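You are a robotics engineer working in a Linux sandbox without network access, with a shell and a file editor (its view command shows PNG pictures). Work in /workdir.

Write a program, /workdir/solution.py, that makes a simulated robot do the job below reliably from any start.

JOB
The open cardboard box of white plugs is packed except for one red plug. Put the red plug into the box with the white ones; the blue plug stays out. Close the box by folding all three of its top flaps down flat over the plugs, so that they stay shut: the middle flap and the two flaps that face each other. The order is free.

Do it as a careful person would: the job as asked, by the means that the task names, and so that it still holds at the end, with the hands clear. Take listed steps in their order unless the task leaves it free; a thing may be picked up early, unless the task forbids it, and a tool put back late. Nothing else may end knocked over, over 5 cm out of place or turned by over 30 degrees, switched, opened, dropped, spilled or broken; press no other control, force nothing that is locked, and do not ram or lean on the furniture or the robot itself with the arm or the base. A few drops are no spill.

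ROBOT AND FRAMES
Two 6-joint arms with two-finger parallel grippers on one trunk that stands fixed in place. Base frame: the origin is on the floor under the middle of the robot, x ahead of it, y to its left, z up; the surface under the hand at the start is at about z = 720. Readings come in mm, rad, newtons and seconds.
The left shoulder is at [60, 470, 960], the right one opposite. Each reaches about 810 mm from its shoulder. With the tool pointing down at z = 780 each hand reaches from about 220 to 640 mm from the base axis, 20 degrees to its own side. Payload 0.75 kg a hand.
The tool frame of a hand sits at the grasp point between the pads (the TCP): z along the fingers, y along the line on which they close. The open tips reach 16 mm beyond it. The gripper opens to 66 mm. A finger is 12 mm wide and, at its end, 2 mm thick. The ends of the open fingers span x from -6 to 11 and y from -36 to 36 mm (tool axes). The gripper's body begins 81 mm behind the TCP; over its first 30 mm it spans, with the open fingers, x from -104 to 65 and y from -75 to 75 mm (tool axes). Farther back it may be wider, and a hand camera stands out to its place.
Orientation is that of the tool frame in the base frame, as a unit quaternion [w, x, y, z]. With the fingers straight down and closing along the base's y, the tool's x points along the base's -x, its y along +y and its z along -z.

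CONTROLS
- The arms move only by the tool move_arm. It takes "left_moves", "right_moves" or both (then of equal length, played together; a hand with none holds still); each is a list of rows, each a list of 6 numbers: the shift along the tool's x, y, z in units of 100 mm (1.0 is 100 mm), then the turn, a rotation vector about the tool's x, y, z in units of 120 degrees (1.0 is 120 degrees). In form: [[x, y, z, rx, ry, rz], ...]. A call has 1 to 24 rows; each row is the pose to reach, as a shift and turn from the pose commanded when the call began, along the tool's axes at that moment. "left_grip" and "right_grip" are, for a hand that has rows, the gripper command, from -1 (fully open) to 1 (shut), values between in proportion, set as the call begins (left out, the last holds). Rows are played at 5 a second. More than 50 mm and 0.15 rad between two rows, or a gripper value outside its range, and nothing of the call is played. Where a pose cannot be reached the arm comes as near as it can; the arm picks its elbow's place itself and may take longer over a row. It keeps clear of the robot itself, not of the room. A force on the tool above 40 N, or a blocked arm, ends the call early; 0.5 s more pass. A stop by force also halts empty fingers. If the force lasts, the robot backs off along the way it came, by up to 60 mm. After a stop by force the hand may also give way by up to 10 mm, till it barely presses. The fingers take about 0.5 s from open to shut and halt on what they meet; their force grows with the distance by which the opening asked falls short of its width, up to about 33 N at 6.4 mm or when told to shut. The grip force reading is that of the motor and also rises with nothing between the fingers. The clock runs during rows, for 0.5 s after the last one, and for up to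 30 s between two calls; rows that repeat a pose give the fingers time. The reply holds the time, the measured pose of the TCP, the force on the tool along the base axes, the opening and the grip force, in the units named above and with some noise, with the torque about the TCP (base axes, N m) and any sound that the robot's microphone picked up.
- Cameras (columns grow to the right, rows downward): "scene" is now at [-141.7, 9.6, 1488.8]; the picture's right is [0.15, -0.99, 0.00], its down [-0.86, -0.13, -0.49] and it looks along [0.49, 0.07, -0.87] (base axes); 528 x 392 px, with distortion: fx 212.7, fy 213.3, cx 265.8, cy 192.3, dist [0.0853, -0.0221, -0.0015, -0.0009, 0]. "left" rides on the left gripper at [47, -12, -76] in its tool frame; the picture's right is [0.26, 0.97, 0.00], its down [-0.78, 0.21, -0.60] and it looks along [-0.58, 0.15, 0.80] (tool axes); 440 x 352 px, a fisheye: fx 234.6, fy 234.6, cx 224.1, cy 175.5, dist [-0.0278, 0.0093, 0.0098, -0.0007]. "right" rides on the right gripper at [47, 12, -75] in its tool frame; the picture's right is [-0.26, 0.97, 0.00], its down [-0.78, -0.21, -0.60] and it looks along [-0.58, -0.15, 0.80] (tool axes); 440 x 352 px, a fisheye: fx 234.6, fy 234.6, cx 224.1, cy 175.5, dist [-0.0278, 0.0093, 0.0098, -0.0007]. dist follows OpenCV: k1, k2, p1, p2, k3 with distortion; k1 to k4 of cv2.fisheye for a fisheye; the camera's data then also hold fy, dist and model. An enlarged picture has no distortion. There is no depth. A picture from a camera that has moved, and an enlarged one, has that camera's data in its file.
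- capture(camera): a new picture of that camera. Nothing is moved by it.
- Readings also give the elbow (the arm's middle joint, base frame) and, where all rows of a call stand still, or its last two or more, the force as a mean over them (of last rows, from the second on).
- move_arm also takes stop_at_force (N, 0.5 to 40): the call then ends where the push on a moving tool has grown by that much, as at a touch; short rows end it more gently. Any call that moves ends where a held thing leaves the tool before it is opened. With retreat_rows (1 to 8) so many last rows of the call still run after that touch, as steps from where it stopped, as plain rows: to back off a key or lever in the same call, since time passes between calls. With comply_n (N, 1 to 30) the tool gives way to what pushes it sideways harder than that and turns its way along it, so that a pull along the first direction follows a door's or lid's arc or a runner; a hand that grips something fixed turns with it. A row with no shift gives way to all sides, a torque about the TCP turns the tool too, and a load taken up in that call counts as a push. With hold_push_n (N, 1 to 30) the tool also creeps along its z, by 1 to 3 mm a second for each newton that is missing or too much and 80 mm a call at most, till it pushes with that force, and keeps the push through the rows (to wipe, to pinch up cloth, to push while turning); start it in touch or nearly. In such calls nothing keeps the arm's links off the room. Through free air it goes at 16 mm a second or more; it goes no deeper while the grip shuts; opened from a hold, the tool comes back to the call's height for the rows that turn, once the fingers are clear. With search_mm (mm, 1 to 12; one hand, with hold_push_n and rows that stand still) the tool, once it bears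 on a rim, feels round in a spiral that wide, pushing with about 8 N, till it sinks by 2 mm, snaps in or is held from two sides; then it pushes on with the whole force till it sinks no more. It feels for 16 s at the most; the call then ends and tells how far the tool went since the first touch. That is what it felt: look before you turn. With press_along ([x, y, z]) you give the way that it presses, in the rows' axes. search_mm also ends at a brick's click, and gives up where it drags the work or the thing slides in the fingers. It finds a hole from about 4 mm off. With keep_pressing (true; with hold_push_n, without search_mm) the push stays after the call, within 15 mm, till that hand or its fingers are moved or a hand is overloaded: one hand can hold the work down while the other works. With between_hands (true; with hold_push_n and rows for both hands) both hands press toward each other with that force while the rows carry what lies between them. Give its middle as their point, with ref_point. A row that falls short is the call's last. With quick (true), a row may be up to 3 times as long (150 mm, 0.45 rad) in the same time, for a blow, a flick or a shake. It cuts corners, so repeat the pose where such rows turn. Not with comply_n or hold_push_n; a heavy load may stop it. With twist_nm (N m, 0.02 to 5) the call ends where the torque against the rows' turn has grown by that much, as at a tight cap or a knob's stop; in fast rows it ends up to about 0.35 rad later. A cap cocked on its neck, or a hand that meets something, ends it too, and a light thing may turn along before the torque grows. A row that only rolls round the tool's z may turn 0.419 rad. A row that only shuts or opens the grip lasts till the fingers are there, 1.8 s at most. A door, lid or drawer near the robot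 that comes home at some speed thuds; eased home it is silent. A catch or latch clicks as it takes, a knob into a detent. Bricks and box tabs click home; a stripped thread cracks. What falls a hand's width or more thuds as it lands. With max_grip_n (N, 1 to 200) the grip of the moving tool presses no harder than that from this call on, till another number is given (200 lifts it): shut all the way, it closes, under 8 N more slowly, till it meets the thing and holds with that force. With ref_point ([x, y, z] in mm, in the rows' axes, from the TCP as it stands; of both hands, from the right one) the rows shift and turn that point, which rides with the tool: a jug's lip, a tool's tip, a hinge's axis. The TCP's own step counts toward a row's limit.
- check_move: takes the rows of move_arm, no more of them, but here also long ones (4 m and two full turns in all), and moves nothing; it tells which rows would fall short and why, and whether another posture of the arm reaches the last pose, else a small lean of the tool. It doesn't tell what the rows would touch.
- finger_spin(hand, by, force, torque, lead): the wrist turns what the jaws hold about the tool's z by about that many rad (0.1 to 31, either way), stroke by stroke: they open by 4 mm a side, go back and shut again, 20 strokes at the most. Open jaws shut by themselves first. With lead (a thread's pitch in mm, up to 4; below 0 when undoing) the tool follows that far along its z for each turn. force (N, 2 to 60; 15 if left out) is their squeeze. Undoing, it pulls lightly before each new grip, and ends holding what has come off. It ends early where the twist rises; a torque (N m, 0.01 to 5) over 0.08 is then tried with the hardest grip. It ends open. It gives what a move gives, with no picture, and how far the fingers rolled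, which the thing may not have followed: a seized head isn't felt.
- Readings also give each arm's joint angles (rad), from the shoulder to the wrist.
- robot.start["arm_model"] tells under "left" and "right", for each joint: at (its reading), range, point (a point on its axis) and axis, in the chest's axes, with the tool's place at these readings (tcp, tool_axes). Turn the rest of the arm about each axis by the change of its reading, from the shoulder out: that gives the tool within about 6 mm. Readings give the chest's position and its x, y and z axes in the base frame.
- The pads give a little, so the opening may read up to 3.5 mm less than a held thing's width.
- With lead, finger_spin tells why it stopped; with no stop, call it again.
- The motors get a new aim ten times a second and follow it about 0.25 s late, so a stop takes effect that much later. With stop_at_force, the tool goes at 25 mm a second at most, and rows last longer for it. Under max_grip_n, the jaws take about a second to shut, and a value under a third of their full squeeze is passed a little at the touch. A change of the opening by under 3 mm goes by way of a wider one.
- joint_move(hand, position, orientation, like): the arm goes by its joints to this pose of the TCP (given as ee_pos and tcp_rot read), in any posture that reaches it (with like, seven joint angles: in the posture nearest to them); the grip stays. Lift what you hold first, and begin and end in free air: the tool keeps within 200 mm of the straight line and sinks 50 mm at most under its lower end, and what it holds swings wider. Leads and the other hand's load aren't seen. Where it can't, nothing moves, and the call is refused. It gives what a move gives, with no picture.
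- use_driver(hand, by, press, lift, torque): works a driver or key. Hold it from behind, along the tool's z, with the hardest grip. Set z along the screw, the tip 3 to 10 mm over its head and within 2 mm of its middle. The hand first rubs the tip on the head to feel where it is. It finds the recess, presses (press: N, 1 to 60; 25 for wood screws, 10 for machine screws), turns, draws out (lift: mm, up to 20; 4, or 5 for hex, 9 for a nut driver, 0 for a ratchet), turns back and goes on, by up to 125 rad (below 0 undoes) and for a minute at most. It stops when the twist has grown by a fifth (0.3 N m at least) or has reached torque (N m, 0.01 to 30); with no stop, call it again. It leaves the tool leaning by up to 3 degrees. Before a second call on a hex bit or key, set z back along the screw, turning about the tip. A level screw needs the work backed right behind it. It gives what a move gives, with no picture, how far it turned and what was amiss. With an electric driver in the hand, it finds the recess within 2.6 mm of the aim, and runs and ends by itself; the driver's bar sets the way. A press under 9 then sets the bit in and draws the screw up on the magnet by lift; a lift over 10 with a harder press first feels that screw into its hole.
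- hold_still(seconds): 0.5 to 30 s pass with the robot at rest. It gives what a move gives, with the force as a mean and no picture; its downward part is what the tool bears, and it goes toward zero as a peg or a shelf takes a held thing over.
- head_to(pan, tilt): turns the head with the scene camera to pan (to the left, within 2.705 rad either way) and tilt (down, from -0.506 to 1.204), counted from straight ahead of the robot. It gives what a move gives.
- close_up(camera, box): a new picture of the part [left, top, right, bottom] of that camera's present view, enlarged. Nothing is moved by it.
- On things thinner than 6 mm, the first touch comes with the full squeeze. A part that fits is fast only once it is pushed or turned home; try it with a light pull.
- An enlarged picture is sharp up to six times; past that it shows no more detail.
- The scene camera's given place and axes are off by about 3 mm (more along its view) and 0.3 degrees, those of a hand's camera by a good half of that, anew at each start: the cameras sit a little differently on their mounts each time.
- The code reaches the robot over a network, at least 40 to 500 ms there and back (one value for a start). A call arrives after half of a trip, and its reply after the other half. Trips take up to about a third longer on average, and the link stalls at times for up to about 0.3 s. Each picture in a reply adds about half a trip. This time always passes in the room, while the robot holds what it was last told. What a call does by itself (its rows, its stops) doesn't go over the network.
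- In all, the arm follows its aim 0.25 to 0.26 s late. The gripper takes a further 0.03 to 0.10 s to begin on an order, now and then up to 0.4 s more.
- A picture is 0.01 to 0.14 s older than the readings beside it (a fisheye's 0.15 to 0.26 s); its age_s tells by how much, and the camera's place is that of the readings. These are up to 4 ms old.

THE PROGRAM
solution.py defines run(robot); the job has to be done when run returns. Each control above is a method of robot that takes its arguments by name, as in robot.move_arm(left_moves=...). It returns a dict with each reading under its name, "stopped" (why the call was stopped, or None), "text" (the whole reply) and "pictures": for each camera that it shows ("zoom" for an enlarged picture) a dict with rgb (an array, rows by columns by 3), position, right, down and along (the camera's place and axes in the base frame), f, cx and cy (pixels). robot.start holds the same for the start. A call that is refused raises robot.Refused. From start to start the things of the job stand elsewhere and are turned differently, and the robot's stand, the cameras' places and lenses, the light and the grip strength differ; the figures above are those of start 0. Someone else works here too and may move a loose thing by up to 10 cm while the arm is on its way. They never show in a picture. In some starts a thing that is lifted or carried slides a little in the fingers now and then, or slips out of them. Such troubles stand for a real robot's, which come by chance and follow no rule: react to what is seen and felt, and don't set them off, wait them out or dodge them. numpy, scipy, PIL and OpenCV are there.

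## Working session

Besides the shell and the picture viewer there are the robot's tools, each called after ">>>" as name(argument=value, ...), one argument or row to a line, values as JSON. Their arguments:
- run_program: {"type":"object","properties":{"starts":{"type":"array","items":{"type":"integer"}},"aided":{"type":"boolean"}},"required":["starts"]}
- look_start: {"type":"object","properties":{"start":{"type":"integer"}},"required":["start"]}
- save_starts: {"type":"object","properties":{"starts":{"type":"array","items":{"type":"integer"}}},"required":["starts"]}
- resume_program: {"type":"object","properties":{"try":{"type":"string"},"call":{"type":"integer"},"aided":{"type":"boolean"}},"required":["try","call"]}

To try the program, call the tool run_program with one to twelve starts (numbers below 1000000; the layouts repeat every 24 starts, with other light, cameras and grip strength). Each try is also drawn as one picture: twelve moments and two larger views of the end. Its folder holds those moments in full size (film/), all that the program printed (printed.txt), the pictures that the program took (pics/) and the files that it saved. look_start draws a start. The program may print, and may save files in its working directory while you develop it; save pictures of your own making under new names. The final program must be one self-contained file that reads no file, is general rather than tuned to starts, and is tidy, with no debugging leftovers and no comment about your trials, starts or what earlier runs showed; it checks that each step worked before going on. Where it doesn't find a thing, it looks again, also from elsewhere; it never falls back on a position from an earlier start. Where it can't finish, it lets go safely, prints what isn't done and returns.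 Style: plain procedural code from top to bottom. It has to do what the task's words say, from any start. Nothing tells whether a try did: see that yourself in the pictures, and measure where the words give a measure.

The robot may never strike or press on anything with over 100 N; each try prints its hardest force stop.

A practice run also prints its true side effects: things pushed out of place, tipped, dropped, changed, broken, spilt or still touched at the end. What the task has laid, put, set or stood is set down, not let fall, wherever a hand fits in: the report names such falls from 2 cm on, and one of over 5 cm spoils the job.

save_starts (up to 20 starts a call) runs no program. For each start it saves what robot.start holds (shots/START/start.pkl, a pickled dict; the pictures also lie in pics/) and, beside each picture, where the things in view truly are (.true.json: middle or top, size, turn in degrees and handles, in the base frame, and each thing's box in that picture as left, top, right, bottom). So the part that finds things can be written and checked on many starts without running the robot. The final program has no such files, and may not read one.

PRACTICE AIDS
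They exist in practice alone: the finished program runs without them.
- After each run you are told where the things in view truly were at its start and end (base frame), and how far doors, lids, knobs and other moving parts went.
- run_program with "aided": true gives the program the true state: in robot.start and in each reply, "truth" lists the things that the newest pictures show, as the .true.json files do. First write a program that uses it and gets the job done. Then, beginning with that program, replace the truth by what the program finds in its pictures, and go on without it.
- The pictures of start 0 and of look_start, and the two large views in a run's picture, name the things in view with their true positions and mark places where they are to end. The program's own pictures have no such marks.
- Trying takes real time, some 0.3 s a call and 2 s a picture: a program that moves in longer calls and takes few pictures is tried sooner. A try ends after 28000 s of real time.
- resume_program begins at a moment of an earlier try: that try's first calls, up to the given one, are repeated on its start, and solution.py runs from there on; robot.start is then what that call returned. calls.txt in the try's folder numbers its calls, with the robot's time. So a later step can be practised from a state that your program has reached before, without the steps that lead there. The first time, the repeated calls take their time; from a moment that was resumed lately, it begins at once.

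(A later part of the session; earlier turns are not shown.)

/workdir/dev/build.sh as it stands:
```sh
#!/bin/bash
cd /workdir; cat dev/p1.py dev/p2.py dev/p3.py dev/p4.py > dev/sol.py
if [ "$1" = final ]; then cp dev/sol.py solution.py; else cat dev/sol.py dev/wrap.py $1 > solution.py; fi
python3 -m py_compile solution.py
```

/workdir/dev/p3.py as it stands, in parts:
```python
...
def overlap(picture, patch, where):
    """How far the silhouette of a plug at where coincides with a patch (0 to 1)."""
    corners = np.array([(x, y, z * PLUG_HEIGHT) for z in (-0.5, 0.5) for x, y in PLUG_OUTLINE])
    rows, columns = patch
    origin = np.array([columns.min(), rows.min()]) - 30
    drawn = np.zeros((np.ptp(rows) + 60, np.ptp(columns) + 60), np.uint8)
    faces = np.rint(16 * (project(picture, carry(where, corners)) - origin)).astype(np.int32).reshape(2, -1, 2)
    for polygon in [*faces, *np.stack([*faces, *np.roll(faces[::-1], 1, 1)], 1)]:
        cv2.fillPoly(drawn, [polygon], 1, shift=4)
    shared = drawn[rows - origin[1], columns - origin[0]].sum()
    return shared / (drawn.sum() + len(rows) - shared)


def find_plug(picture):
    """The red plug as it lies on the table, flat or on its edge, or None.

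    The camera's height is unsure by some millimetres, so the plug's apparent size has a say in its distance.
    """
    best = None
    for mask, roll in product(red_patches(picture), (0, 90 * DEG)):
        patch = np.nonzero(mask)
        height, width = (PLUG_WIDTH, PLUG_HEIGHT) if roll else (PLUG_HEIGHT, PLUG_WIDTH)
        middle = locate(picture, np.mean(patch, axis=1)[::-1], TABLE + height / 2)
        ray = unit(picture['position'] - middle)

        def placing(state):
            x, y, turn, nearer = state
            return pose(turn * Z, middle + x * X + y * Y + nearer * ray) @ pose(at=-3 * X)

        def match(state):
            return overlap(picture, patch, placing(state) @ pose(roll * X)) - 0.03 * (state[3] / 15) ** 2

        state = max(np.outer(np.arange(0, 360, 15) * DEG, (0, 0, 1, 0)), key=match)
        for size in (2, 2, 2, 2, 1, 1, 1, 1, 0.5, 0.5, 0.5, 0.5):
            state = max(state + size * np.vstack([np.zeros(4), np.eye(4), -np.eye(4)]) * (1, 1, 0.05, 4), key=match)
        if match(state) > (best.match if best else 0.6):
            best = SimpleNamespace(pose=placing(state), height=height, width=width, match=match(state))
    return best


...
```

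```bash
cd /workdir && ls -t dev | head -30; for f in $(ls -t dev/*.py | head -6); do case $f in dev/p[1-4].py|dev/sol.py) ;; *) echo "== $f"; cat $f;; esac; done; ls runs
```

```text
b7.py
sol.py
p3.py
m.png
o12.py
inj2.py
b5.py
p4.py
p2.py
b6.py
inj1.py
variants.txt
o11.py
sol_old.py
sol_014.py
colR.npy
col3.py
col2.py
b4.py
o10.py
o9.py
wrap.py
b3.py
b1.py
b2.py
data.py
p1.py
o1.py
ed.py
o8.py
== dev/b7.py
import sys,pickle,glob,time
sys.path.insert(0,'dev')
from sol import *
import sol_014
np.set_printoptions(precision=0,suppress=True,linewidth=250)
D=[]
for r in sorted(glob.glob('runs/01[3456]_*')):
    L=pickle.load(open(r+'/log.pkl','rb'));P=[];
    for e in L:
        if e['kind']=='plug': P.append(e)
        if e['kind']=='play' and e['before'].gap>50 and e['arm'].gap<35:
            z=min(carry(tool_pose(x['arm']),FINGERTIP[None])[0,2] for x in L if x['kind']=='play' and e['n']-4<x['n']<e['n'])-720
            o=[find_plug(p['pic']) for p in P[-3:]];q=[sol_014.find_plug(p['pic']) for p in P[-3:]]
            D.append((z,o[-1].pose[2,3]-727.5,o[-2].pose[2,3]-727.5))
            if len(sys.argv)>1: print(r[5:],'%.0f'%z,' | '.join('%.2f>%.2f h%d %s'%(b.match,a.match,a.height,(a.pose-b.pose)[:3,3]) for a,b in zip(o,q)))
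D=np.array(D);print(len(D),'touch height',D[:,0].mean().round(1),D[:,0].std().round(1),'minus hover fit',(D[:,0]-D[:,1]).mean().round(1),(D[:,0]-D[:,1]).std().round(1),'minus high fit',(D[:,0]-D[:,2]).mean().round(1),(D[:,0]-D[:,2]).std().round(1));print(D.T[:2])
for e in pickle.load(open('runs/016_start2026/log.pkl','rb')):
    if e['kind']=='plug' and e['n'] in (13,23,25,31): t=time.time();p=find_plug(e['pic']);print(e['n'],p and (p.pose[:3,3],p.height,round(p.match,2)),round(time.time()-t,2))
== dev/o12.py
import sys,pickle
sys.path.insert(0,'dev')
from sol import *
from mont import mont
ims=[]
for a in sys.argv[1:]:
    r,n=a.split(':')
    e=[e for e in pickle.load(open('runs/%s/log.pkl'%r,'rb')) if e['kind']=='plug' and e['n']==int(n)][0]
    pic=e['pic'];im=pic['rgb'][:,:,::-1].copy();p=find_plug(pic)
    for m in red_patches(pic): cv2.drawContours(im,cv2.findContours(m.astype(np.uint8),0,1)[0],-1,(0,255,0),1)
    if p:
        for z in(-.5,.5): cv2.polylines(im,[np.rint(project(pic,carry(p.pose@pose((p.height>20)*90*DEG*X),np.array([(x,y,z*15) for x,y in PLUG_OUTLINE])))).astype(np.int32)],True,(255,255,0),1)
    cv2.putText(im,'%s %s'%(n,'%.2f z%.0f'%(p.match,p.pose[2,3]) if p else None),(5,20),0,.6,(0,255,255),2);ims.append(im)
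mont(ims,'dev/m.png',3)
== dev/inj2.py

# practice test: the program's belief of the box or plug is offset, as if they had been moved after it looked
_R = dict(rng=None, seen=set())
def _once(robot, key):
    if _R['rng'] is None: _R['rng'] = np.random.default_rng(int(abs(robot.start['left_ee_pos'][0]) * 10))
    if key in _R['seen']: return False
    _R['seen'].add(key); return True
def _shift(matrix, what):
    g = _R['rng']; a, d = g.uniform(0, 6.28), g.uniform(25, 100)
    _p('INJECT', what, '%.0f mm at %.0f' % (d, a / DEG))
    return pose(at=(d * np.cos(a), d * np.sin(a), 0)) @ matrix
_survey, _pick = survey_box, pick_up
def survey_box(robot, arm, box, attempt):
    key = tuple(box.angles < FLAT)+('carried' in _R['seen'] and 'in',)
    first = _once(robot, key); early = _R['rng'].random() < .5 or 'carried' not in _R['seen']
    if first and early: box.pose = _shift(box.pose, 'box before survey')
    out = _survey(robot, arm, box, attempt)
    if first and not early: _R['late'] = True
    return out
_sight = sight_box
def sight_box(robot, arm, box):
    return _sight(robot, arm, box)
def pick_up(robot, arm, box, plan, attempt):
    if _once(robot, 'plug'): plan.pick = _shift(plan.pick, 'plug')
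    out = _pick(robot, arm, box, plan, attempt)
    if out and _once(robot, 'carried'): box.pose = _shift(box.pose, 'box while carrying')
    return out
_fold = fold_flap
def fold_flap(robot, arms, box, number, attempt):
    global survey_box
    if attempt or not _once(robot, ('fold', number)): return _fold(robot, arms, box, number, attempt)
    true, box.pose = box.pose, _shift(box.pose, 'box for fold %d' % number)
    keep, late = survey_box, _R['rng'].random() < .5
    def s(robot, arm, box, attempt):
        _p('INJECT', 'after' if late else 'before', 'survey')
        return _survey(robot, arm, SimpleNamespace(pose=true, angles=box.angles) if late else box, attempt)
    survey_box = s
    _fold(robot, arms, box, number, attempt)
    survey_box = keep
def survey_box(robot, arm, box, attempt):
    if _once(robot, 'first'): box.pose = _shift(box.pose, 'box before survey')
    return _survey(robot, arm, box, attempt)
== dev/b5.py
import sys,pickle,glob,types,os
sys.path.insert(0,'dev')
from b4 import data
from sol import *
from multiprocessing import Pool
np.set_printoptions(precision=0,suppress=True,linewidth=250)
src=open('dev/sol.py').read();mods=[]
for v in eval(sys.argv[2]):
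    s=src
    for a,b in v:
        assert a in s,a
        s=s.replace(a,b)
    m=types.ModuleType('m');exec(s,m.__dict__);mods.append(m)
def one(job):
    r,e,true=job
    a0=np.where(true<95,0,ROUGHLY_OPEN)
    f='/tmp/fit_%s_%d.pkl'%(r[5:],e['n'])
    if os.path.exists(f): where,pic=pickle.load(open(f,'rb'))
    else:
        pic=dict(e['pic']);where,_,pic=settle_box(pic,e['box'].pose,true*DEG)
        pic['edge_distances']=pic['edge_distances'].astype(np.float16);pickle.dump((where,pic),open(f,'wb'))
    return [m.measure_flaps(pic,where,a0)/DEG-true for m in mods]
if __name__=='__main__':
    J=list(data(sys.argv[1]))
    for r in sorted(glob.glob('runs/015_*')):
        for e in pickle.load(open(r+'/log.pkl','rb')):
            if e['kind']=='look': J.append((r,e,np.array([e['truth'][n+' box flap']['now'] for n in('back','left','right')])))
    TT=np.array([j[2] for j in J]);N=[r[5:]+':%d'%e['n'] for r,e,_ in J]
    with Pool(2) as P: E=np.array(P.map(one,J))
    for k in range(E.shape[1]):
        e=E[:,k];print('variant',k,len(e))
        for j in range(3):
            o=''
            for m,name in((TT[:,j]<1,'shut'),(TT[:,j]>95,'open')):
                bad=np.nonzero(m&(np.abs(e[:,j])>7))[0]
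                o+=' %s %s %d %s'%(name,np.percentile(e[m,j],[0,5,50,95,100]),len(bad),[N[i] for i in bad][:2])
            m=(TT[:,j]>1)&(TT[:,j]<95)
            print('  ',j,o,' '.join('%.0f>%.0f'%(t,t+d) for t,d in zip(TT[m,j],e[m,j])))
002_start1
004_start0
005_start0
006_start3
007_start0
007_start18
007_start7
008_start0
009_start0
010_start18
010_start2
010_start7
011_start17
011_start18
011_start19
011_start2
012_start50
012_start52
012_start53
012_start55
012_start57
012_start58
012_start60
012_start61
012_start63
012_start65
012_start66
012_start69
013_start10011
013_start1009
013_start11235
013_start12468
013_start2026
013_start3013
013_start4441
013_start5150
013_start6007
013_start7777
013_start8123
013_start9034
014_start11235
014_start20000
014_start20001
014_start20002
014_start20003
014_start20004
014_start20005
014_start20006
014_start20007
014_start20008
014_start20009
014_start20010
015_start20001
015_start20002
015_start20007
015_start2026
015_start6007
016_start20002
016_start20003
016_start20004
016_start20005
016_start20007
016_start2026
```

```bash
cd /workdir && dev/build.sh && OMP_NUM_THREADS=1 python3 dev/b7.py v; sed -n 1,60p runs/014_start20003/trace.txt | cut -c1-230
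```

```text
013_start10011 8 0.82>0.82 h15 [ 2. -1. -3.] | 0.90>0.90 h15 [-2.  0.  4.] | 0.92>0.92 h15 [0. 0. 0.]
013_start1009 12 0.82>0.82 h15 [ 5. -2. -6.] | 0.89>0.90 h15 [-1.  0.  4.] | 0.88>0.91 h15 [-2.  0.  3.]
013_start12468 3 0.85>0.85 h15 [0. 0. 0.] | 0.91>0.91 h15 [0. 0. 0.] | 0.88>0.91 h15 [ 2. -1. -3.]
013_start2026 -1 0.82>0.82 h15 [ 2. -1. -3.] | 0.90>0.92 h15 [ 2.  0. -6.] | 0.86>0.91 h15 [ 3. -0. -5.]
013_start3013 0 0.84>0.84 h15 [ 2. -2. -3.] | 0.88>0.90 h15 [ 3. -0. -4.] | 0.85>0.89 h15 [ 3. -1. -7.]
013_start4441 9 0.85>0.84 h15 [ 4. -1. -5.] | 0.89>0.90 h15 [-2.  0.  4.] | 0.87>0.90 h15 [-2.  1.  3.]
013_start5150 5 0.82>0.82 h15 [ 5. -2. -6.] | 0.89>0.89 h15 [0. 0. 0.] | 0.89>0.89 h15 [ 2. -1. -3.]
013_start6007 -4 0.81>0.82 h15 [ 2. -1. -3.] | 0.84>0.89 h15 [ 4. -1. -9.] | 0.78>0.88 h15 [  5.  -1. -10.]
013_start7777 4 0.81>0.82 h15 [ 2. -1. -3.] | 0.89>0.89 h15 [0. 0. 0.] | 0.90>0.90 h15 [ 2. -1. -2.]
013_start8123 5 0.84>0.85 h15 [ 4. -2. -5.] | 0.89>0.90 h15 [ 2. -0. -4.] | 0.91>0.91 h15 [0. 0. 0.]
013_start9034 -4 0.86>0.86 h15 [ 2. -0. -3.] | 0.86>0.89 h15 [ 2. -0. -6.] | 0.80>0.90 h15 [  5.  -1. -11.]
014_start11235 4 0.85>0.86 h15 [ 1. -1. -2.] | 0.90>0.90 h15 [-1.  0.  2.] | 0.89>0.89 h15 [-0.  0.  0.]
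014_start20000 8 0.84>0.84 h15 [0. 0. 0.] | 0.86>0.90 h15 [ 4. -1. -7.] | 0.85>0.88 h15 [ 3. -0. -3.]
014_start20001 5 0.81>0.82 h15 [ 1. -1. -2.] | 0.89>0.89 h15 [0. 0. 0.] | 0.90>0.89 h15 [ 2. -0. -3.]
014_start20002 6 0.86>0.86 h15 [ 5. -1. -6.] | 0.90>0.91 h15 [ 1.  0. -2.] | 0.90>0.90 h15 [0. 0. 0.]
014_start20003 7 0.81>0.82 h15 [ 2. -1. -3.] | 0.90>0.90 h15 [0. 0. 0.] | 0.90>0.90 h15 [ 1.  0. -2.]
014_start20004 1 0.82>0.84 h15 [ 1. -0. -2.] | 0.88>0.90 h15 [ 1. -0. -4.] | 0.83>0.89 h15 [ 4. -1. -6.]
014_start20005 -3 0.83>0.83 h15 [ 2. -1. -3.] | 0.87>0.90 h15 [ 4. -1. -9.] | 0.83>0.89 h15 [ 1. -0. -5.]
014_start20006 7 0.81>0.82 h15 [ 2. -0. -3.] | 0.90>0.90 h15 [ 1. -0. -2.] | 0.91>0.91 h15 [ 1. -0. -2.]
014_start20007 -2 0.80>0.80 h15 [ 2. -1. -3.] | 0.90>0.91 h15 [ 1. -0. -4.] | 0.89>0.91 h15 [ 2. -0. -4.]
014_start20008 5 0.83>0.84 h15 [ 3. -1. -4.] | 0.88>0.90 h15 [ 2. -0. -4.] | 0.88>0.89 h15 [ 3. -0. -3.]
014_start20009 5 0.82>0.83 h15 [ 2. -1. -3.] | 0.91>0.91 h15 [ 3. -1. -5.] | 0.89>0.90 h15 [ 3. -0. -3.]
014_start20010 4 0.79>0.80 h15 [ 1.  0. -2.] | 0.87>0.89 h15 [ 2. -1. -7.] | 0.82>0.89 h15 [  5.  -1. -10.]
015_start20001 4 0.81>0.82 h15 [ 2. -0. -3.] | 0.89>0.89 h15 [0. 0. 0.] | 0.89>0.89 h15 [ 2. -0. -3.]
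015_start20002 6 0.86>0.86 h15 [0. 0. 0.] | 0.90>0.90 h15 [ 2. -1. -4.] | 0.91>0.92 h15 [ 1. -0. -2.]
015_start20007 -2 0.79>0.79 h29 [-1.  1.  7.] | 0.91>0.91 h15 [ 1. -1. -6.] | 0.88>0.91 h15 [ 3. -0. -5.]
015_start2026 -0 0.83>0.83 h15 [0. 0. 0.] | 0.90>0.91 h15 [ 4. -0. -8.] | 0.86>0.90 h15 [ 2. -0. -5.]
015_start2026 -2 0.81>0.81 h15 [ 6. -2. -8.] | 0.90>0.92 h15 [ 2. -0. -6.] | 0.83>0.89 h15 [ 5. -0. -9.]
015_start6007 12 0.81>0.81 h15 [0. 0. 0.] | 0.90>0.91 h15 [-2.  0.  4.] | 0.89>0.89 h15 [0. 0. 0.]
016_start20002 -0 0.86>0.86 h15 [ 5. -1. -6.] | 0.89>0.90 h15 [ 3.  0. -8.] | 0.85>0.90 h15 [ 4. -0. -7.]
016_start20003 7 0.81>0.82 h15 [ 1. -1. -2.] | 0.90>0.91 h15 [ 1. -0. -2.] | 0.90>0.90 h15 [0. 0. 0.]
016_start20004 2 0.83>0.83 h15 [ 3. -1. -3.] | 0.89>0.90 h15 [ 3.  0. -5.] | 0.86>0.89 h15 [ 5. -1. -7.]
016_start20004 1 0.82>0.82 h15 [ 1. -0. -2.] | 0.87>0.90 h15 [ 3. -0. -7.] | 0.83>0.86 h15 [ 4. -1. -6.]
016_start20005 8 0.83>0.83 h15 [ 2. -1. -3.] | 0.86>0.89 h15 [ 4. -1. -7.] | 0.89>0.90 h15 [ 1. -0. -2.]
016_start20007 -5 0.90>0.93 h15 [ 1.  0. -4.] | 0.89>0.91 h15 [ 3. -0. -8.] | 0.83>0.89 h15 [ 4. -0. -9.]
016_start2026 0 0.82>0.82 h15 [ 2. -1. -3.] | 0.91>0.92 h15 [ 3. -0. -6.] | 0.88>0.91 h15 [ 1.  0. -3.]
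36 touch height 3.2 4.4 minus hover fit 6.9 2.6 minus high fit 6.5 3.3
[[  8.  12.   3.  -1.   0.   9.   5.  -4.   4.   5.  -4.   4.   8.   5.   6.   7.   1.  -3.   7.  -2.   5.   5.   4.   4.   6.  -2.  -0.  -2.  12.  -0.   7.   2.   1.   8.  -5.   0.]
 [  0.   3.  -3.  -5.  -7.   3.  -3. -10.  -2.   0. -11.   0.  -3.  -3.   0.  -2.  -6.  -5.  -2.  -4.  -3.  -3. -10.  -3.  -2.  -5.  -5.  -9.   0.  -7.   0.  -7.  -6.  -2.  -9.  -3.]]
13 None 0.04
23 (array([ 463., -127.,  709.]), 15.0, np.float64(0.84)) 0.04
25 (array([ 465., -128.,  706.]), 15.0, np.float64(0.8)) 0.05
31 (array([ 466., -128.,  704.]), 15.0, np.float64(0.81)) 0.05
[1 t2]    move left True to [ 330.  315. 1040.] miss [-2.3 -1.9 -0.9] [-0.1  0.   0.2] F [13.4, -7.0, 2.1] gap 66.0 
[2 t4]    move right True to [ 330. -315. 1040.] miss [-2.3  0.4 -0.2] [0.4 0.4 0.2] F [12.3, 7.5, 4.0] gap 66.0 
[6 t5] LOOK True match 0.61 [281.5  76.6] -2.1 [102. 203. 213.] 
[6 t5] INBOX False
[7 t5] PLUG [ 416.6 -177.7  727.5] -6 h 15.0 match 0.81 
[8 t15]    move right True to [250. -13. 915.] miss [ 5.9 -3.5 -7.2] [-0.9  0.1 -0.6] F [1.2, 0.2, 5.8] gap 66.0 
[9 t15] SIGHT right True [57. 57. 57. 57.] err [-0.3 -0.3 -0.7  0.4  0.9 -2.5] tip moved [1.6 1.5 6.3] total [1.6 1.5 6.3]
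[10 t19]    grip 56 gap 56.0 squeeze 0.0 
[11 t22]    move right True to [ 413.5 -177.4  849.9] miss [1.7 4.4 4.5] [ 0.4 -0.4  0.1] F [1.6, 1.5, 7.1] gap 56.0 
[12 t23]       step z 848.6 lag 9.8 [ 411.7 -176.2] F [1.3, 2.3, 6.8] 
[12 t23]    move right True to [ 413.5 -177.4  849.9] miss [-1.8  1.2 -1.3] [0.1 0.1 0.2] F [1.3, 2.3, 6.8] gap 56.0 
[13 t23] PLUG [ 425.3 -175.4  727.5] 0 h 15.0 match 0.90 
[14 t25]    move right True to [ 422.2 -175.4  784.9] miss [-2.6 -1.4  1.6] [-0.4 -0.   0.5] F [0.2, 1.1, 6.4] gap 56.0 
[15 t25] PLUG [ 421.7 -174.   727.5] 1 h 15.0 match 0.90 
[16 t28]    move right True to [ 418.6 -174.   749.9] miss [ 2.7  0.7 -0.1] [ 0.4 -0.1 -0.6] F [-5.8, -6.0, 6.7] gap 56.0 
[17 t30]       step z 747.4 lag 8.2 [ 421.7 -173.1] F [-7.7, -8.1, 7.2] 
[18 t31]       step z 744.0 lag 7.7 [ 421.7 -173.5] F [-7.1, -7.8, 7.7] 
[19 t32]       step z 743.1 lag 9.7 [ 421.7 -172.3] F [-11.1, -10.9, 10.6] 
[20 t33]       step z 742.9 lag 6.6 [ 421.2 -172.2] F [-7.7, -9.0, 5.5] 
[21 t35]    grip 0 gap 26.8 squeeze 27.1 
[22 t38]    move right True to [ 418.6 -174.   915. ] miss [-1.9 -1.6 -0.2] [-0.1  0.2 -0.2] F [0.9, 0.8, -10.3] gap 26.8 
[23 t40]    move right True to [250.   15.5 915. ] miss [ 3.4 -1.8 -2.7] [-0.8 -0.4 -0. ] F [-5.0, -15.0, -1.1] gap 26.8 
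[24 t40] SIGHT right True [65. 65. 65. 65.] err [-0.6 -0.3 -0.2  1.3  1.  -3.3] tip moved [-1.4 -3.1 -4. ] total [ 0.9 -3.3  1.8]
[25 t45]    move right True to [294.4  78.9 827.9] miss [1.5 0.5 1.4] [-0.1 -0.2 -0.9] F [1.6, 2.5, 5.1] gap 26.8 
[26 t47]    move right True to [294.4  78.9 789.9] miss [-0.9 -0.8 -2.6] [-0.   0.1  0.2] F [1.4, 4.7, 5.7] gap 26.8 
[27 t48]       step z 783.6 lag 11.3 [293.7  78.2] F [-3.8, -9.5, 5.5] 
[28 t49]       step z 783.0 lag 11.5 [294.1  80. ] F [-5.6, -16.4, 4.0] 
[29 t50]       step z 780.9 lag 12.3 [294.2  80.7] F [-5.5, -17.1, 4.2] 
[30 t52]       step z 775.8 lag 10.1 [293.8  79.9] F [-7.0, -16.7, 5.2] 
[31 t53]       step z 773.6 lag 10.9 [294.1  80.6] F [-5.0, -11.4, 5.7] 
[32 t54]       step z 772.1 lag 12.4 [294.5  81. ] F [-5.6, -14.3, 7.1] 
[33 t56]       step z 771.7 lag 14.9 [294.7  81.6] F [-7.0, -19.4, 9.8] 
[34 t57]       step z 771.7 lag 12.0 [296.1  81.1] F [-4.9, -11.8, 6.2] 
[35 t58]    grip 37 gap 36.8 squeeze 0.8 
[36 t60]    move right True to [296.1  81.1 811.7] miss [-2.5 -3.2 -4.5] [-0.8  0.7  0.1] F [2.0, 4.7, -8.1] gap 36.8 
[37 t62]    move right True to [293.6  77.9 915. ] miss [-1.3 -1.9 -0. ] [-0.  -0.1 -0.1] F [0.3, 0.8, -8.2] gap 36.8 
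[38 t66]    move right True to [ 330. -315. 1040.] miss [-2.4  0.4  1.5] [ 1.8  0.1 -0.2] F [12.6, 8.2, 0.9] gap 36.8 
[39 t67]    grip 66 gap 65.8 squeeze 0.0 
[40 t67] LOOK True match 0.61 [281.5  76.9] -2.0 [102. 203. 213.] 
[40 t67] INBOX True
[41 t72]    move left True to [250.  166.5 915. ] miss [ 2.7  3.6 -1.9] [ 0.7 -0.1 -0.4] F [2.4, 0.2, 7.7] gap 66.0 
[42 t72] SIGHT left True [62. 62. 62. 62.] err [-0.2  0.7 -1.6 -2.7  1.1 -0.7] tip moved [ 5.3 -0.6  1. ] total [ 5.3 -0.6  1. ]
[43 t79]    move left True to [322.3  53.9 915. ] miss [ 0.4  1.4 -3.5] [ 0.5 -0.2  0.2] F [-14.5, 17.8, -2.3] gap 66.0 
[44 t79] SIGHT left True [60. 60. 60. 60.] err [ 0.8  0.8 -0.3 -2.6 -1.  -0.8] tip moved [-7.5 -5.8 -7.7] total [ 2.5 -1.  -8.7]
[45 t83]    move left True to [376.2  81.3 901.7] miss [ 0.4 -0.8 -1.2] [-0.1  0.3 -0.2] F [2.7, -3.3, 6.0] gap 66.0 
[46 t83] SIGHT left True [52. 52. 53. 53.] err [ 1.2  0.9 -0.2 -2.8 -0.9 -0.4] tip moved [-2.1 -0.9 -0.9] total [ 0.5 -1.6 -9.9]
[47 t87]    move left True to [362.2  77.9 859.1] miss [-1.6 -1.7  1. ] [-0.4  0.2 -0.1] F [3.4, -2.3, 5.4] gap 66.0 
[48 t90]    move left True to [293.8  80.3 830.3] miss [ 0.4 -0.6  1.4] [ 0.1 -0.4 -0.1] F [1.9, -0.7, 6.0] gap 66.0 
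[49 t92]       step z 829.0 lag 11.1 [293.6  80. ] F [1.2, -2.6, 7.1] 
[50 t93]       step z 825.6 lag 10.7 [295.   81.6] F [2.5, -2.7, 7.1] 
[51 t94]       step z 822.0 lag 10.0 [295.1  81.6] F [2.2, -2.8, 6.2] 
[52 t95]       step z 818.8 lag 9.7 [294.8  81.7] F [3.3, -3.9, 7.5] 
[53 t97]       step z 818.3 lag 12.1 [295.5  81.7] F [5.6, -5.7, 11.5] 
[54 t98]       step z 818.5 lag 15.3 [295.7  81.5] F [0.2, 0.5, 13.9] 
[55 t99]       step z 818.5 lag 12.4 [295.7  81.5] F [-1.8, 3.7, 9.2] 
[56 t101]    move left True to [293.8  80.3 865.3] miss [-1.6  1.2 -4.7] [ 0.8 -0.1 -0. ] F [-0.9, 0.5, -9.3] gap 66.0 
[57 t103]    move left True to [292.1  81.5 915. ] miss [ 1.8 -2.   0.8] [ 0.2  0.1 -0.2] F [-1.0, 0.9, -9.1] gap 66.0 
[58 t107]    move left True to [ 330.  315. 1040.] miss [-3.1  4.6  1.9] [-1.1 -0.  -0.1] F [13.3, -7.8, 4.8] gap 66.0 
[59 t107] LOOK True match 0.57 [281.5  76.5] -2.1 [  0. 203. 213.] 
[60 t112]    move left True to [250.  166.1 915. ] miss [ 2.3 -1.4 -3.3] [ 0.6  0.2 -0.1] F [2.0, -0.3, 8.0] gap 66.0 
```

```bash
cd /workdir && cp dev/p3.py /tmp/p3_keep.py && for v in A B C; do cp /tmp/p3_keep.py dev/p3.py; python3 - $v <<'E'
import sys; sys.path.insert(0,'dev'); from ed import *
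v=sys.argv[1]
if v=='A': sub('p3',"patch = np.nonzero(mask)\n","patch = np.nonzero(cv2.dilate(mask.astype(np.uint8), np.ones((2, 2))))\n")
if v=='B': sub('p3',"corners = np.array([(x, y, z * PLUG","corners = 0.96 * np.array([(x, y, z * PLUG")
if v=='C': sub('p3',"patch = np.nonzero(mask)\n","patch = np.nonzero(cv2.dilate(mask.astype(np.uint8), cv2.getStructuringElement(cv2.MORPH_CROSS, (3, 3))))\n")
E
dev/build.sh; echo $v; OMP_NUM_THREADS=1 python3 dev/b7.py v | (tee /tmp/o$v | tail -8 | grep -v '^ *\[') ; grep -c h29 /tmp/o$v; head -4 /tmp/o$v; done; cp /tmp/p3_keep.py dev/p3.py
```

```text
A
016_start2026 0 0.82>0.87 h15 [ 4. -1. -6.] | 0.91>0.93 h15 [2. 0. 0.] | 0.88>0.92 h15 [ 0.  0. -2.]
36 touch height 3.2 4.4 minus hover fit 4.5 2.4 minus high fit 2.0 3.1
13 None 0.05
23 (array([ 462., -127.,  713.]), 15.0, np.float64(0.89)) 0.06
25 (array([ 465., -127.,  706.]), 15.0, np.float64(0.84)) 0.07
31 (array([ 464., -128.,  708.]), 15.0, np.float64(0.84)) 0.05
0
013_start10011 8 0.82>0.87 h15 [ 2. -1. -3.] | 0.90>0.91 h15 [-4.  0.  7.] | 0.92>0.92 h15 [-2.  1.  3.]
013_start1009 12 0.82>0.87 h15 [ 4. -2. -5.] | 0.89>0.90 h15 [-1.  1.  5.] | 0.88>0.91 h15 [-4.  1.  7.]
013_start12468 3 0.85>0.90 h15 [ 0. -1. -1.] | 0.91>0.92 h15 [0. 0. 2.] | 0.88>0.92 h15 [ 0. -0.  0.]
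013_start2026 -1 0.82>0.88 h15 [-2. -0.  0.] | 0.90>0.92 h15 [-0.  0.  0.] | 0.86>0.92 h15 [ 2.  0. -3.]
B
016_start2026 0 0.82>0.87 h15 [-0. -0.  0.] | 0.91>0.92 h15 [-0.  1.  4.] | 0.88>0.91 h15 [-2.  1.  2.]
36 touch height 3.2 4.4 minus hover fit 2.5 2.9 minus high fit 1.1 3.3
13 None 0.07
23 (array([ 461., -127.,  716.]), 15.0, np.float64(0.88)) 0.08
25 (array([ 463., -128.,  710.]), 15.0, np.float64(0.84)) 0.06
31 (array([ 463., -128.,  710.]), 15.0, np.float64(0.85)) 0.05
0
013_start10011 8 0.82>0.87 h15 [ 0. -1.  0.] | 0.90>0.89 h15 [-3.  0.  7.] | 0.92>0.91 h15 [-2.  0.  3.]
013_start1009 12 0.82>0.86 h15 [ 2. -2. -2.] | 0.89>0.88 h15 [-5.  1. 11.] | 0.88>0.90 h15 [-5.  1.  8.]
013_start12468 3 0.85>0.89 h15 [ 3. -1. -3.] | 0.91>0.90 h15 [-0. -0.  4.] | 0.88>0.91 h15 [ 0. -0.  0.]
013_start2026 -1 0.82>0.88 h15 [ 2. -0. -3.] | 0.90>0.92 h15 [-1.  1.  2.] | 0.86>0.91 h15 [0. 0. 0.]
C
016_start2026 0 0.82>0.89 h15 [ 5. -1. -5.] | 0.91>0.93 h15 [-1.  0.  4.] | 0.88>0.93 h15 [-0.  0. -2.]
36 touch height 3.2 4.4 minus hover fit 3.4 2.9 minus high fit 0.7 3.6
13 None 0.04
23 (array([ 459., -127.,  718.]), 15.0, np.float64(0.9)) 0.04
25 (array([ 463., -127.,  710.]), 15.0, np.float64(0.85)) 0.04
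31 (array([ 463., -127.,  710.]), 15.0, np.float64(0.86)) 0.05
0
013_start10011 8 0.82>0.91 h15 [-1.  0.  0.] | 0.90>0.91 h15 [-4.  0.  7.] | 0.92>0.92 h15 [-2.  0.  3.]
013_start1009 12 0.82>0.88 h15 [-0. -0.  0.] | 0.89>0.89 h15 [-3.  1.  7.] | 0.88>0.91 h15 [-4.  1.  7.]
013_start12468 3 0.85>0.92 h15 [0. 0. 0.] | 0.91>0.92 h15 [ 0. -0.  2.] | 0.88>0.92 h15 [ 0. -0.  0.]
013_start2026 -1 0.82>0.89 h15 [ 7. -2. -9.] | 0.90>0.93 h15 [0. 0. 0.] | 0.86>0.93 h15 [ 1.  0. -2.]
```

```bash
cd /workdir && cat > /tmp/s.py <<'E'
import re,glob
for f in sorted(glob.glob('runs/01[345]_*/trace.txt')):
    o=''
    for l in open(f):
        if 'LOOK' in l: o+=' |'
        m=re.search(r'SIGHT (\w+) (\w+) \[(.*?)\].*tip moved \[(.*?)\]',l)
        if m:
            import numpy as np
            o+=' %s%d/%d'%('' if m[2]=='True' else 'X',max(map(float,m[3].split())),np.linalg.norm(list(map(float,m[4].split()))))
    print(f[5:-10].ljust(15),o)
E
python3 /tmp/s.py
```

```text
013_start10011   | 63/9 49/16 | 59/6 58/6 52/2 | 61/7 58/0 60/3 | 71/15 68/6 65/2 |
013_start1009    | 50/13 56/10 | 62/7 53/1 X18/0 | 64/7 56/4 56/4 | 65/12 63/2 56/3 |
013_start11235   |
013_start12468   | 46/11 53/10 | 54/8 54/4 X15/0 | 64/9 58/3 61/7 | 54/11 56/3 51/2 |
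013_start2026    | X33/0 | 61/6 49/4 | 59/9 55/8 42/3 | 61/8 58/2 57/2 | 61/6 65/0 64/2 |
013_start3013    | 65/8 58/4 | 52/3 48/4 40/4 | 52/3 57/1 60/1 | 64/8 63/0 67/1 |
013_start4441    | 45/11 57/10 | 63/8 57/4 49/3 | 66/5 61/4 61/6 | 52/9 62/1 54/3 |
013_start5150    | 50/12 54/1 | 52/3 52/1 48/3 | 57/6 52/2 52/3 | 62/12 64/0 59/1 |
013_start6007    | 54/5 66/3 | 63/26 62/12 49/2 | 65/25 60/3 61/3 | 67/6 71/1 69/2 |
013_start7777    | 59/13 64/4 | 67/6 53/1 X23/0 | 68/6 57/1 61/1 | 69/14 68/0 66/0 |
013_start8123    | 59/6 75/1 | 59/8 58/16 54/3 | 65/7 64/3 59/6 | 69/6 72/1 67/2 |
013_start9034    | 50/6 59/6 | 54/13 53/6 45/2 | 58/10 55/4 52/5 | 67/6 67/0 64/2 |
014_start11235   | 62/11 55/6 | 60/11 51/9 48/3 | 66/14 58/3 60/3 | 68/14 65/8 60/3 | 55/12 44/12 51/3 | 71/13 56/3 44/3 | 71/13 44/10 49/2 | 56/12 54/10 45/3 |
014_start20000   | 49/12 70/14 | 54/3 50/6 40/2 | 55/4 56/8 55/3 | 75/7 66/3 69/4 |
014_start20001   | 50/5 44/6 | 52/5 41/6 47/4 | 40/7 47/8 60/6 | 66/8 68/4 68/3 | 53/5 50/7 46/0 | 63/8 50/7 45/0 | 53/6 50/6 47/0 | 53/4 41/3 50/2 |
014_start20002   | 49/11 42/8 | 51/6 42/7 X33/0 | 40/9 44/4 53/1 | 64/3 65/1 58/1 | X34/0 | 46/11 X26/0 X25/0 | 35/12 X9/0 X14/0 | X11/0 |
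014_start20003   | 57/6 65/5 | 62/5 60/12 53/2 | 68/4 61/7 58/2 | 66/9 69/6 68/1 |
014_start20004   | 59/14 69/5 | 55/10 52/6 X13/0 | 59/6 58/2 59/2 | 60/11 62/0 59/1 |
014_start20005   | 56/9 48/2 | 46/6 51/0 X6/0 | 49/6 54/0 58/3 | 68/9 63/7 65/3 |
014_start20006   | 58/16 52/5 | 44/8 54/3 43/4 | 52/10 55/8 58/3 | 70/16 68/2 66/0 | 60/5 54/1 41/4 | 74/3 38/3 37/3 | 58/5 37/4 38/3 | 59/5 54/3 41/3 |
014_start20007   | 53/7 45/6 | 67/7 53/3 X16/0 | 66/7 64/4 62/0 | 56/8 67/3 67/2 | 62/6 47/2 40/2 | 72/7 48/2 41/8 | 61/6 45/2 48/2 | 61/6 52/3 41/3 |
014_start20008   | 62/7 58/3 | 45/10 40/6 X14/0 | 53/8 54/2 56/1 | 62/5 64/3 66/3 | 61/3 46/3 46/1 | 68/5 55/1 35/4 | 61/5 44/4 44/2 | 59/4 55/3 43/1 |
014_start20009   | 55/8 52/3 | 55/8 61/3 X22/0 | 54/6 58/4 59/1 | 69/10 63/3 67/1 |
014_start20010   | 65/19 60/3 | 52/8 48/3 X18/0 | 57/9 62/5 57/6 | 57/19 62/3 49/2 |
015_start20001   | 53/7 43/5 | 50/5 42/7 49/5 | 66/6 62/4 47/3 | 40/7 51/8 63/5 | 46/9 69/10 54/1 | 65/8 70/4 65/3 | 61/8 64/10 67/0 |
015_start20002   | 50/12 44/8 | 51/7 45/6 40/6 | 44/11 44/10 X33/0 | 54/7 55/10 60/3 | X29/0 | 53/25 58/10 X31/0 | 57/7 63/5 50/1 | 45/12 49/8 46/2 |
015_start20007   | 52/6 44/6 | 64/7 53/3 X24/0 | 54/7 49/8 41/3 | 68/7 64/9 63/3 | 62/7 69/4 56/1 | 56/8 66/3 70/2 | 58/8 77/1 77/1 |
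015_start2026    | 51/7 | 61/5 58/12 | 68/6 54/9 47/3 | 54/6 38/12 48/4 | X22/0 | X21/0 | 38/7 56/0 X27/0 | 60/7 42/3 42/3 | 45/16 67/5 X33/0 | 70/5 61/3 63/2 | 59/4 72/2 69/1 |
015_start6007    | 46/10 58/6 | 46/13 56/11 49/4 | 45/25 51/16 37/2 | 54/14 56/12 57/4 | 71/6 71/5 71/2 | 64/8 64/5 72/1 |
```

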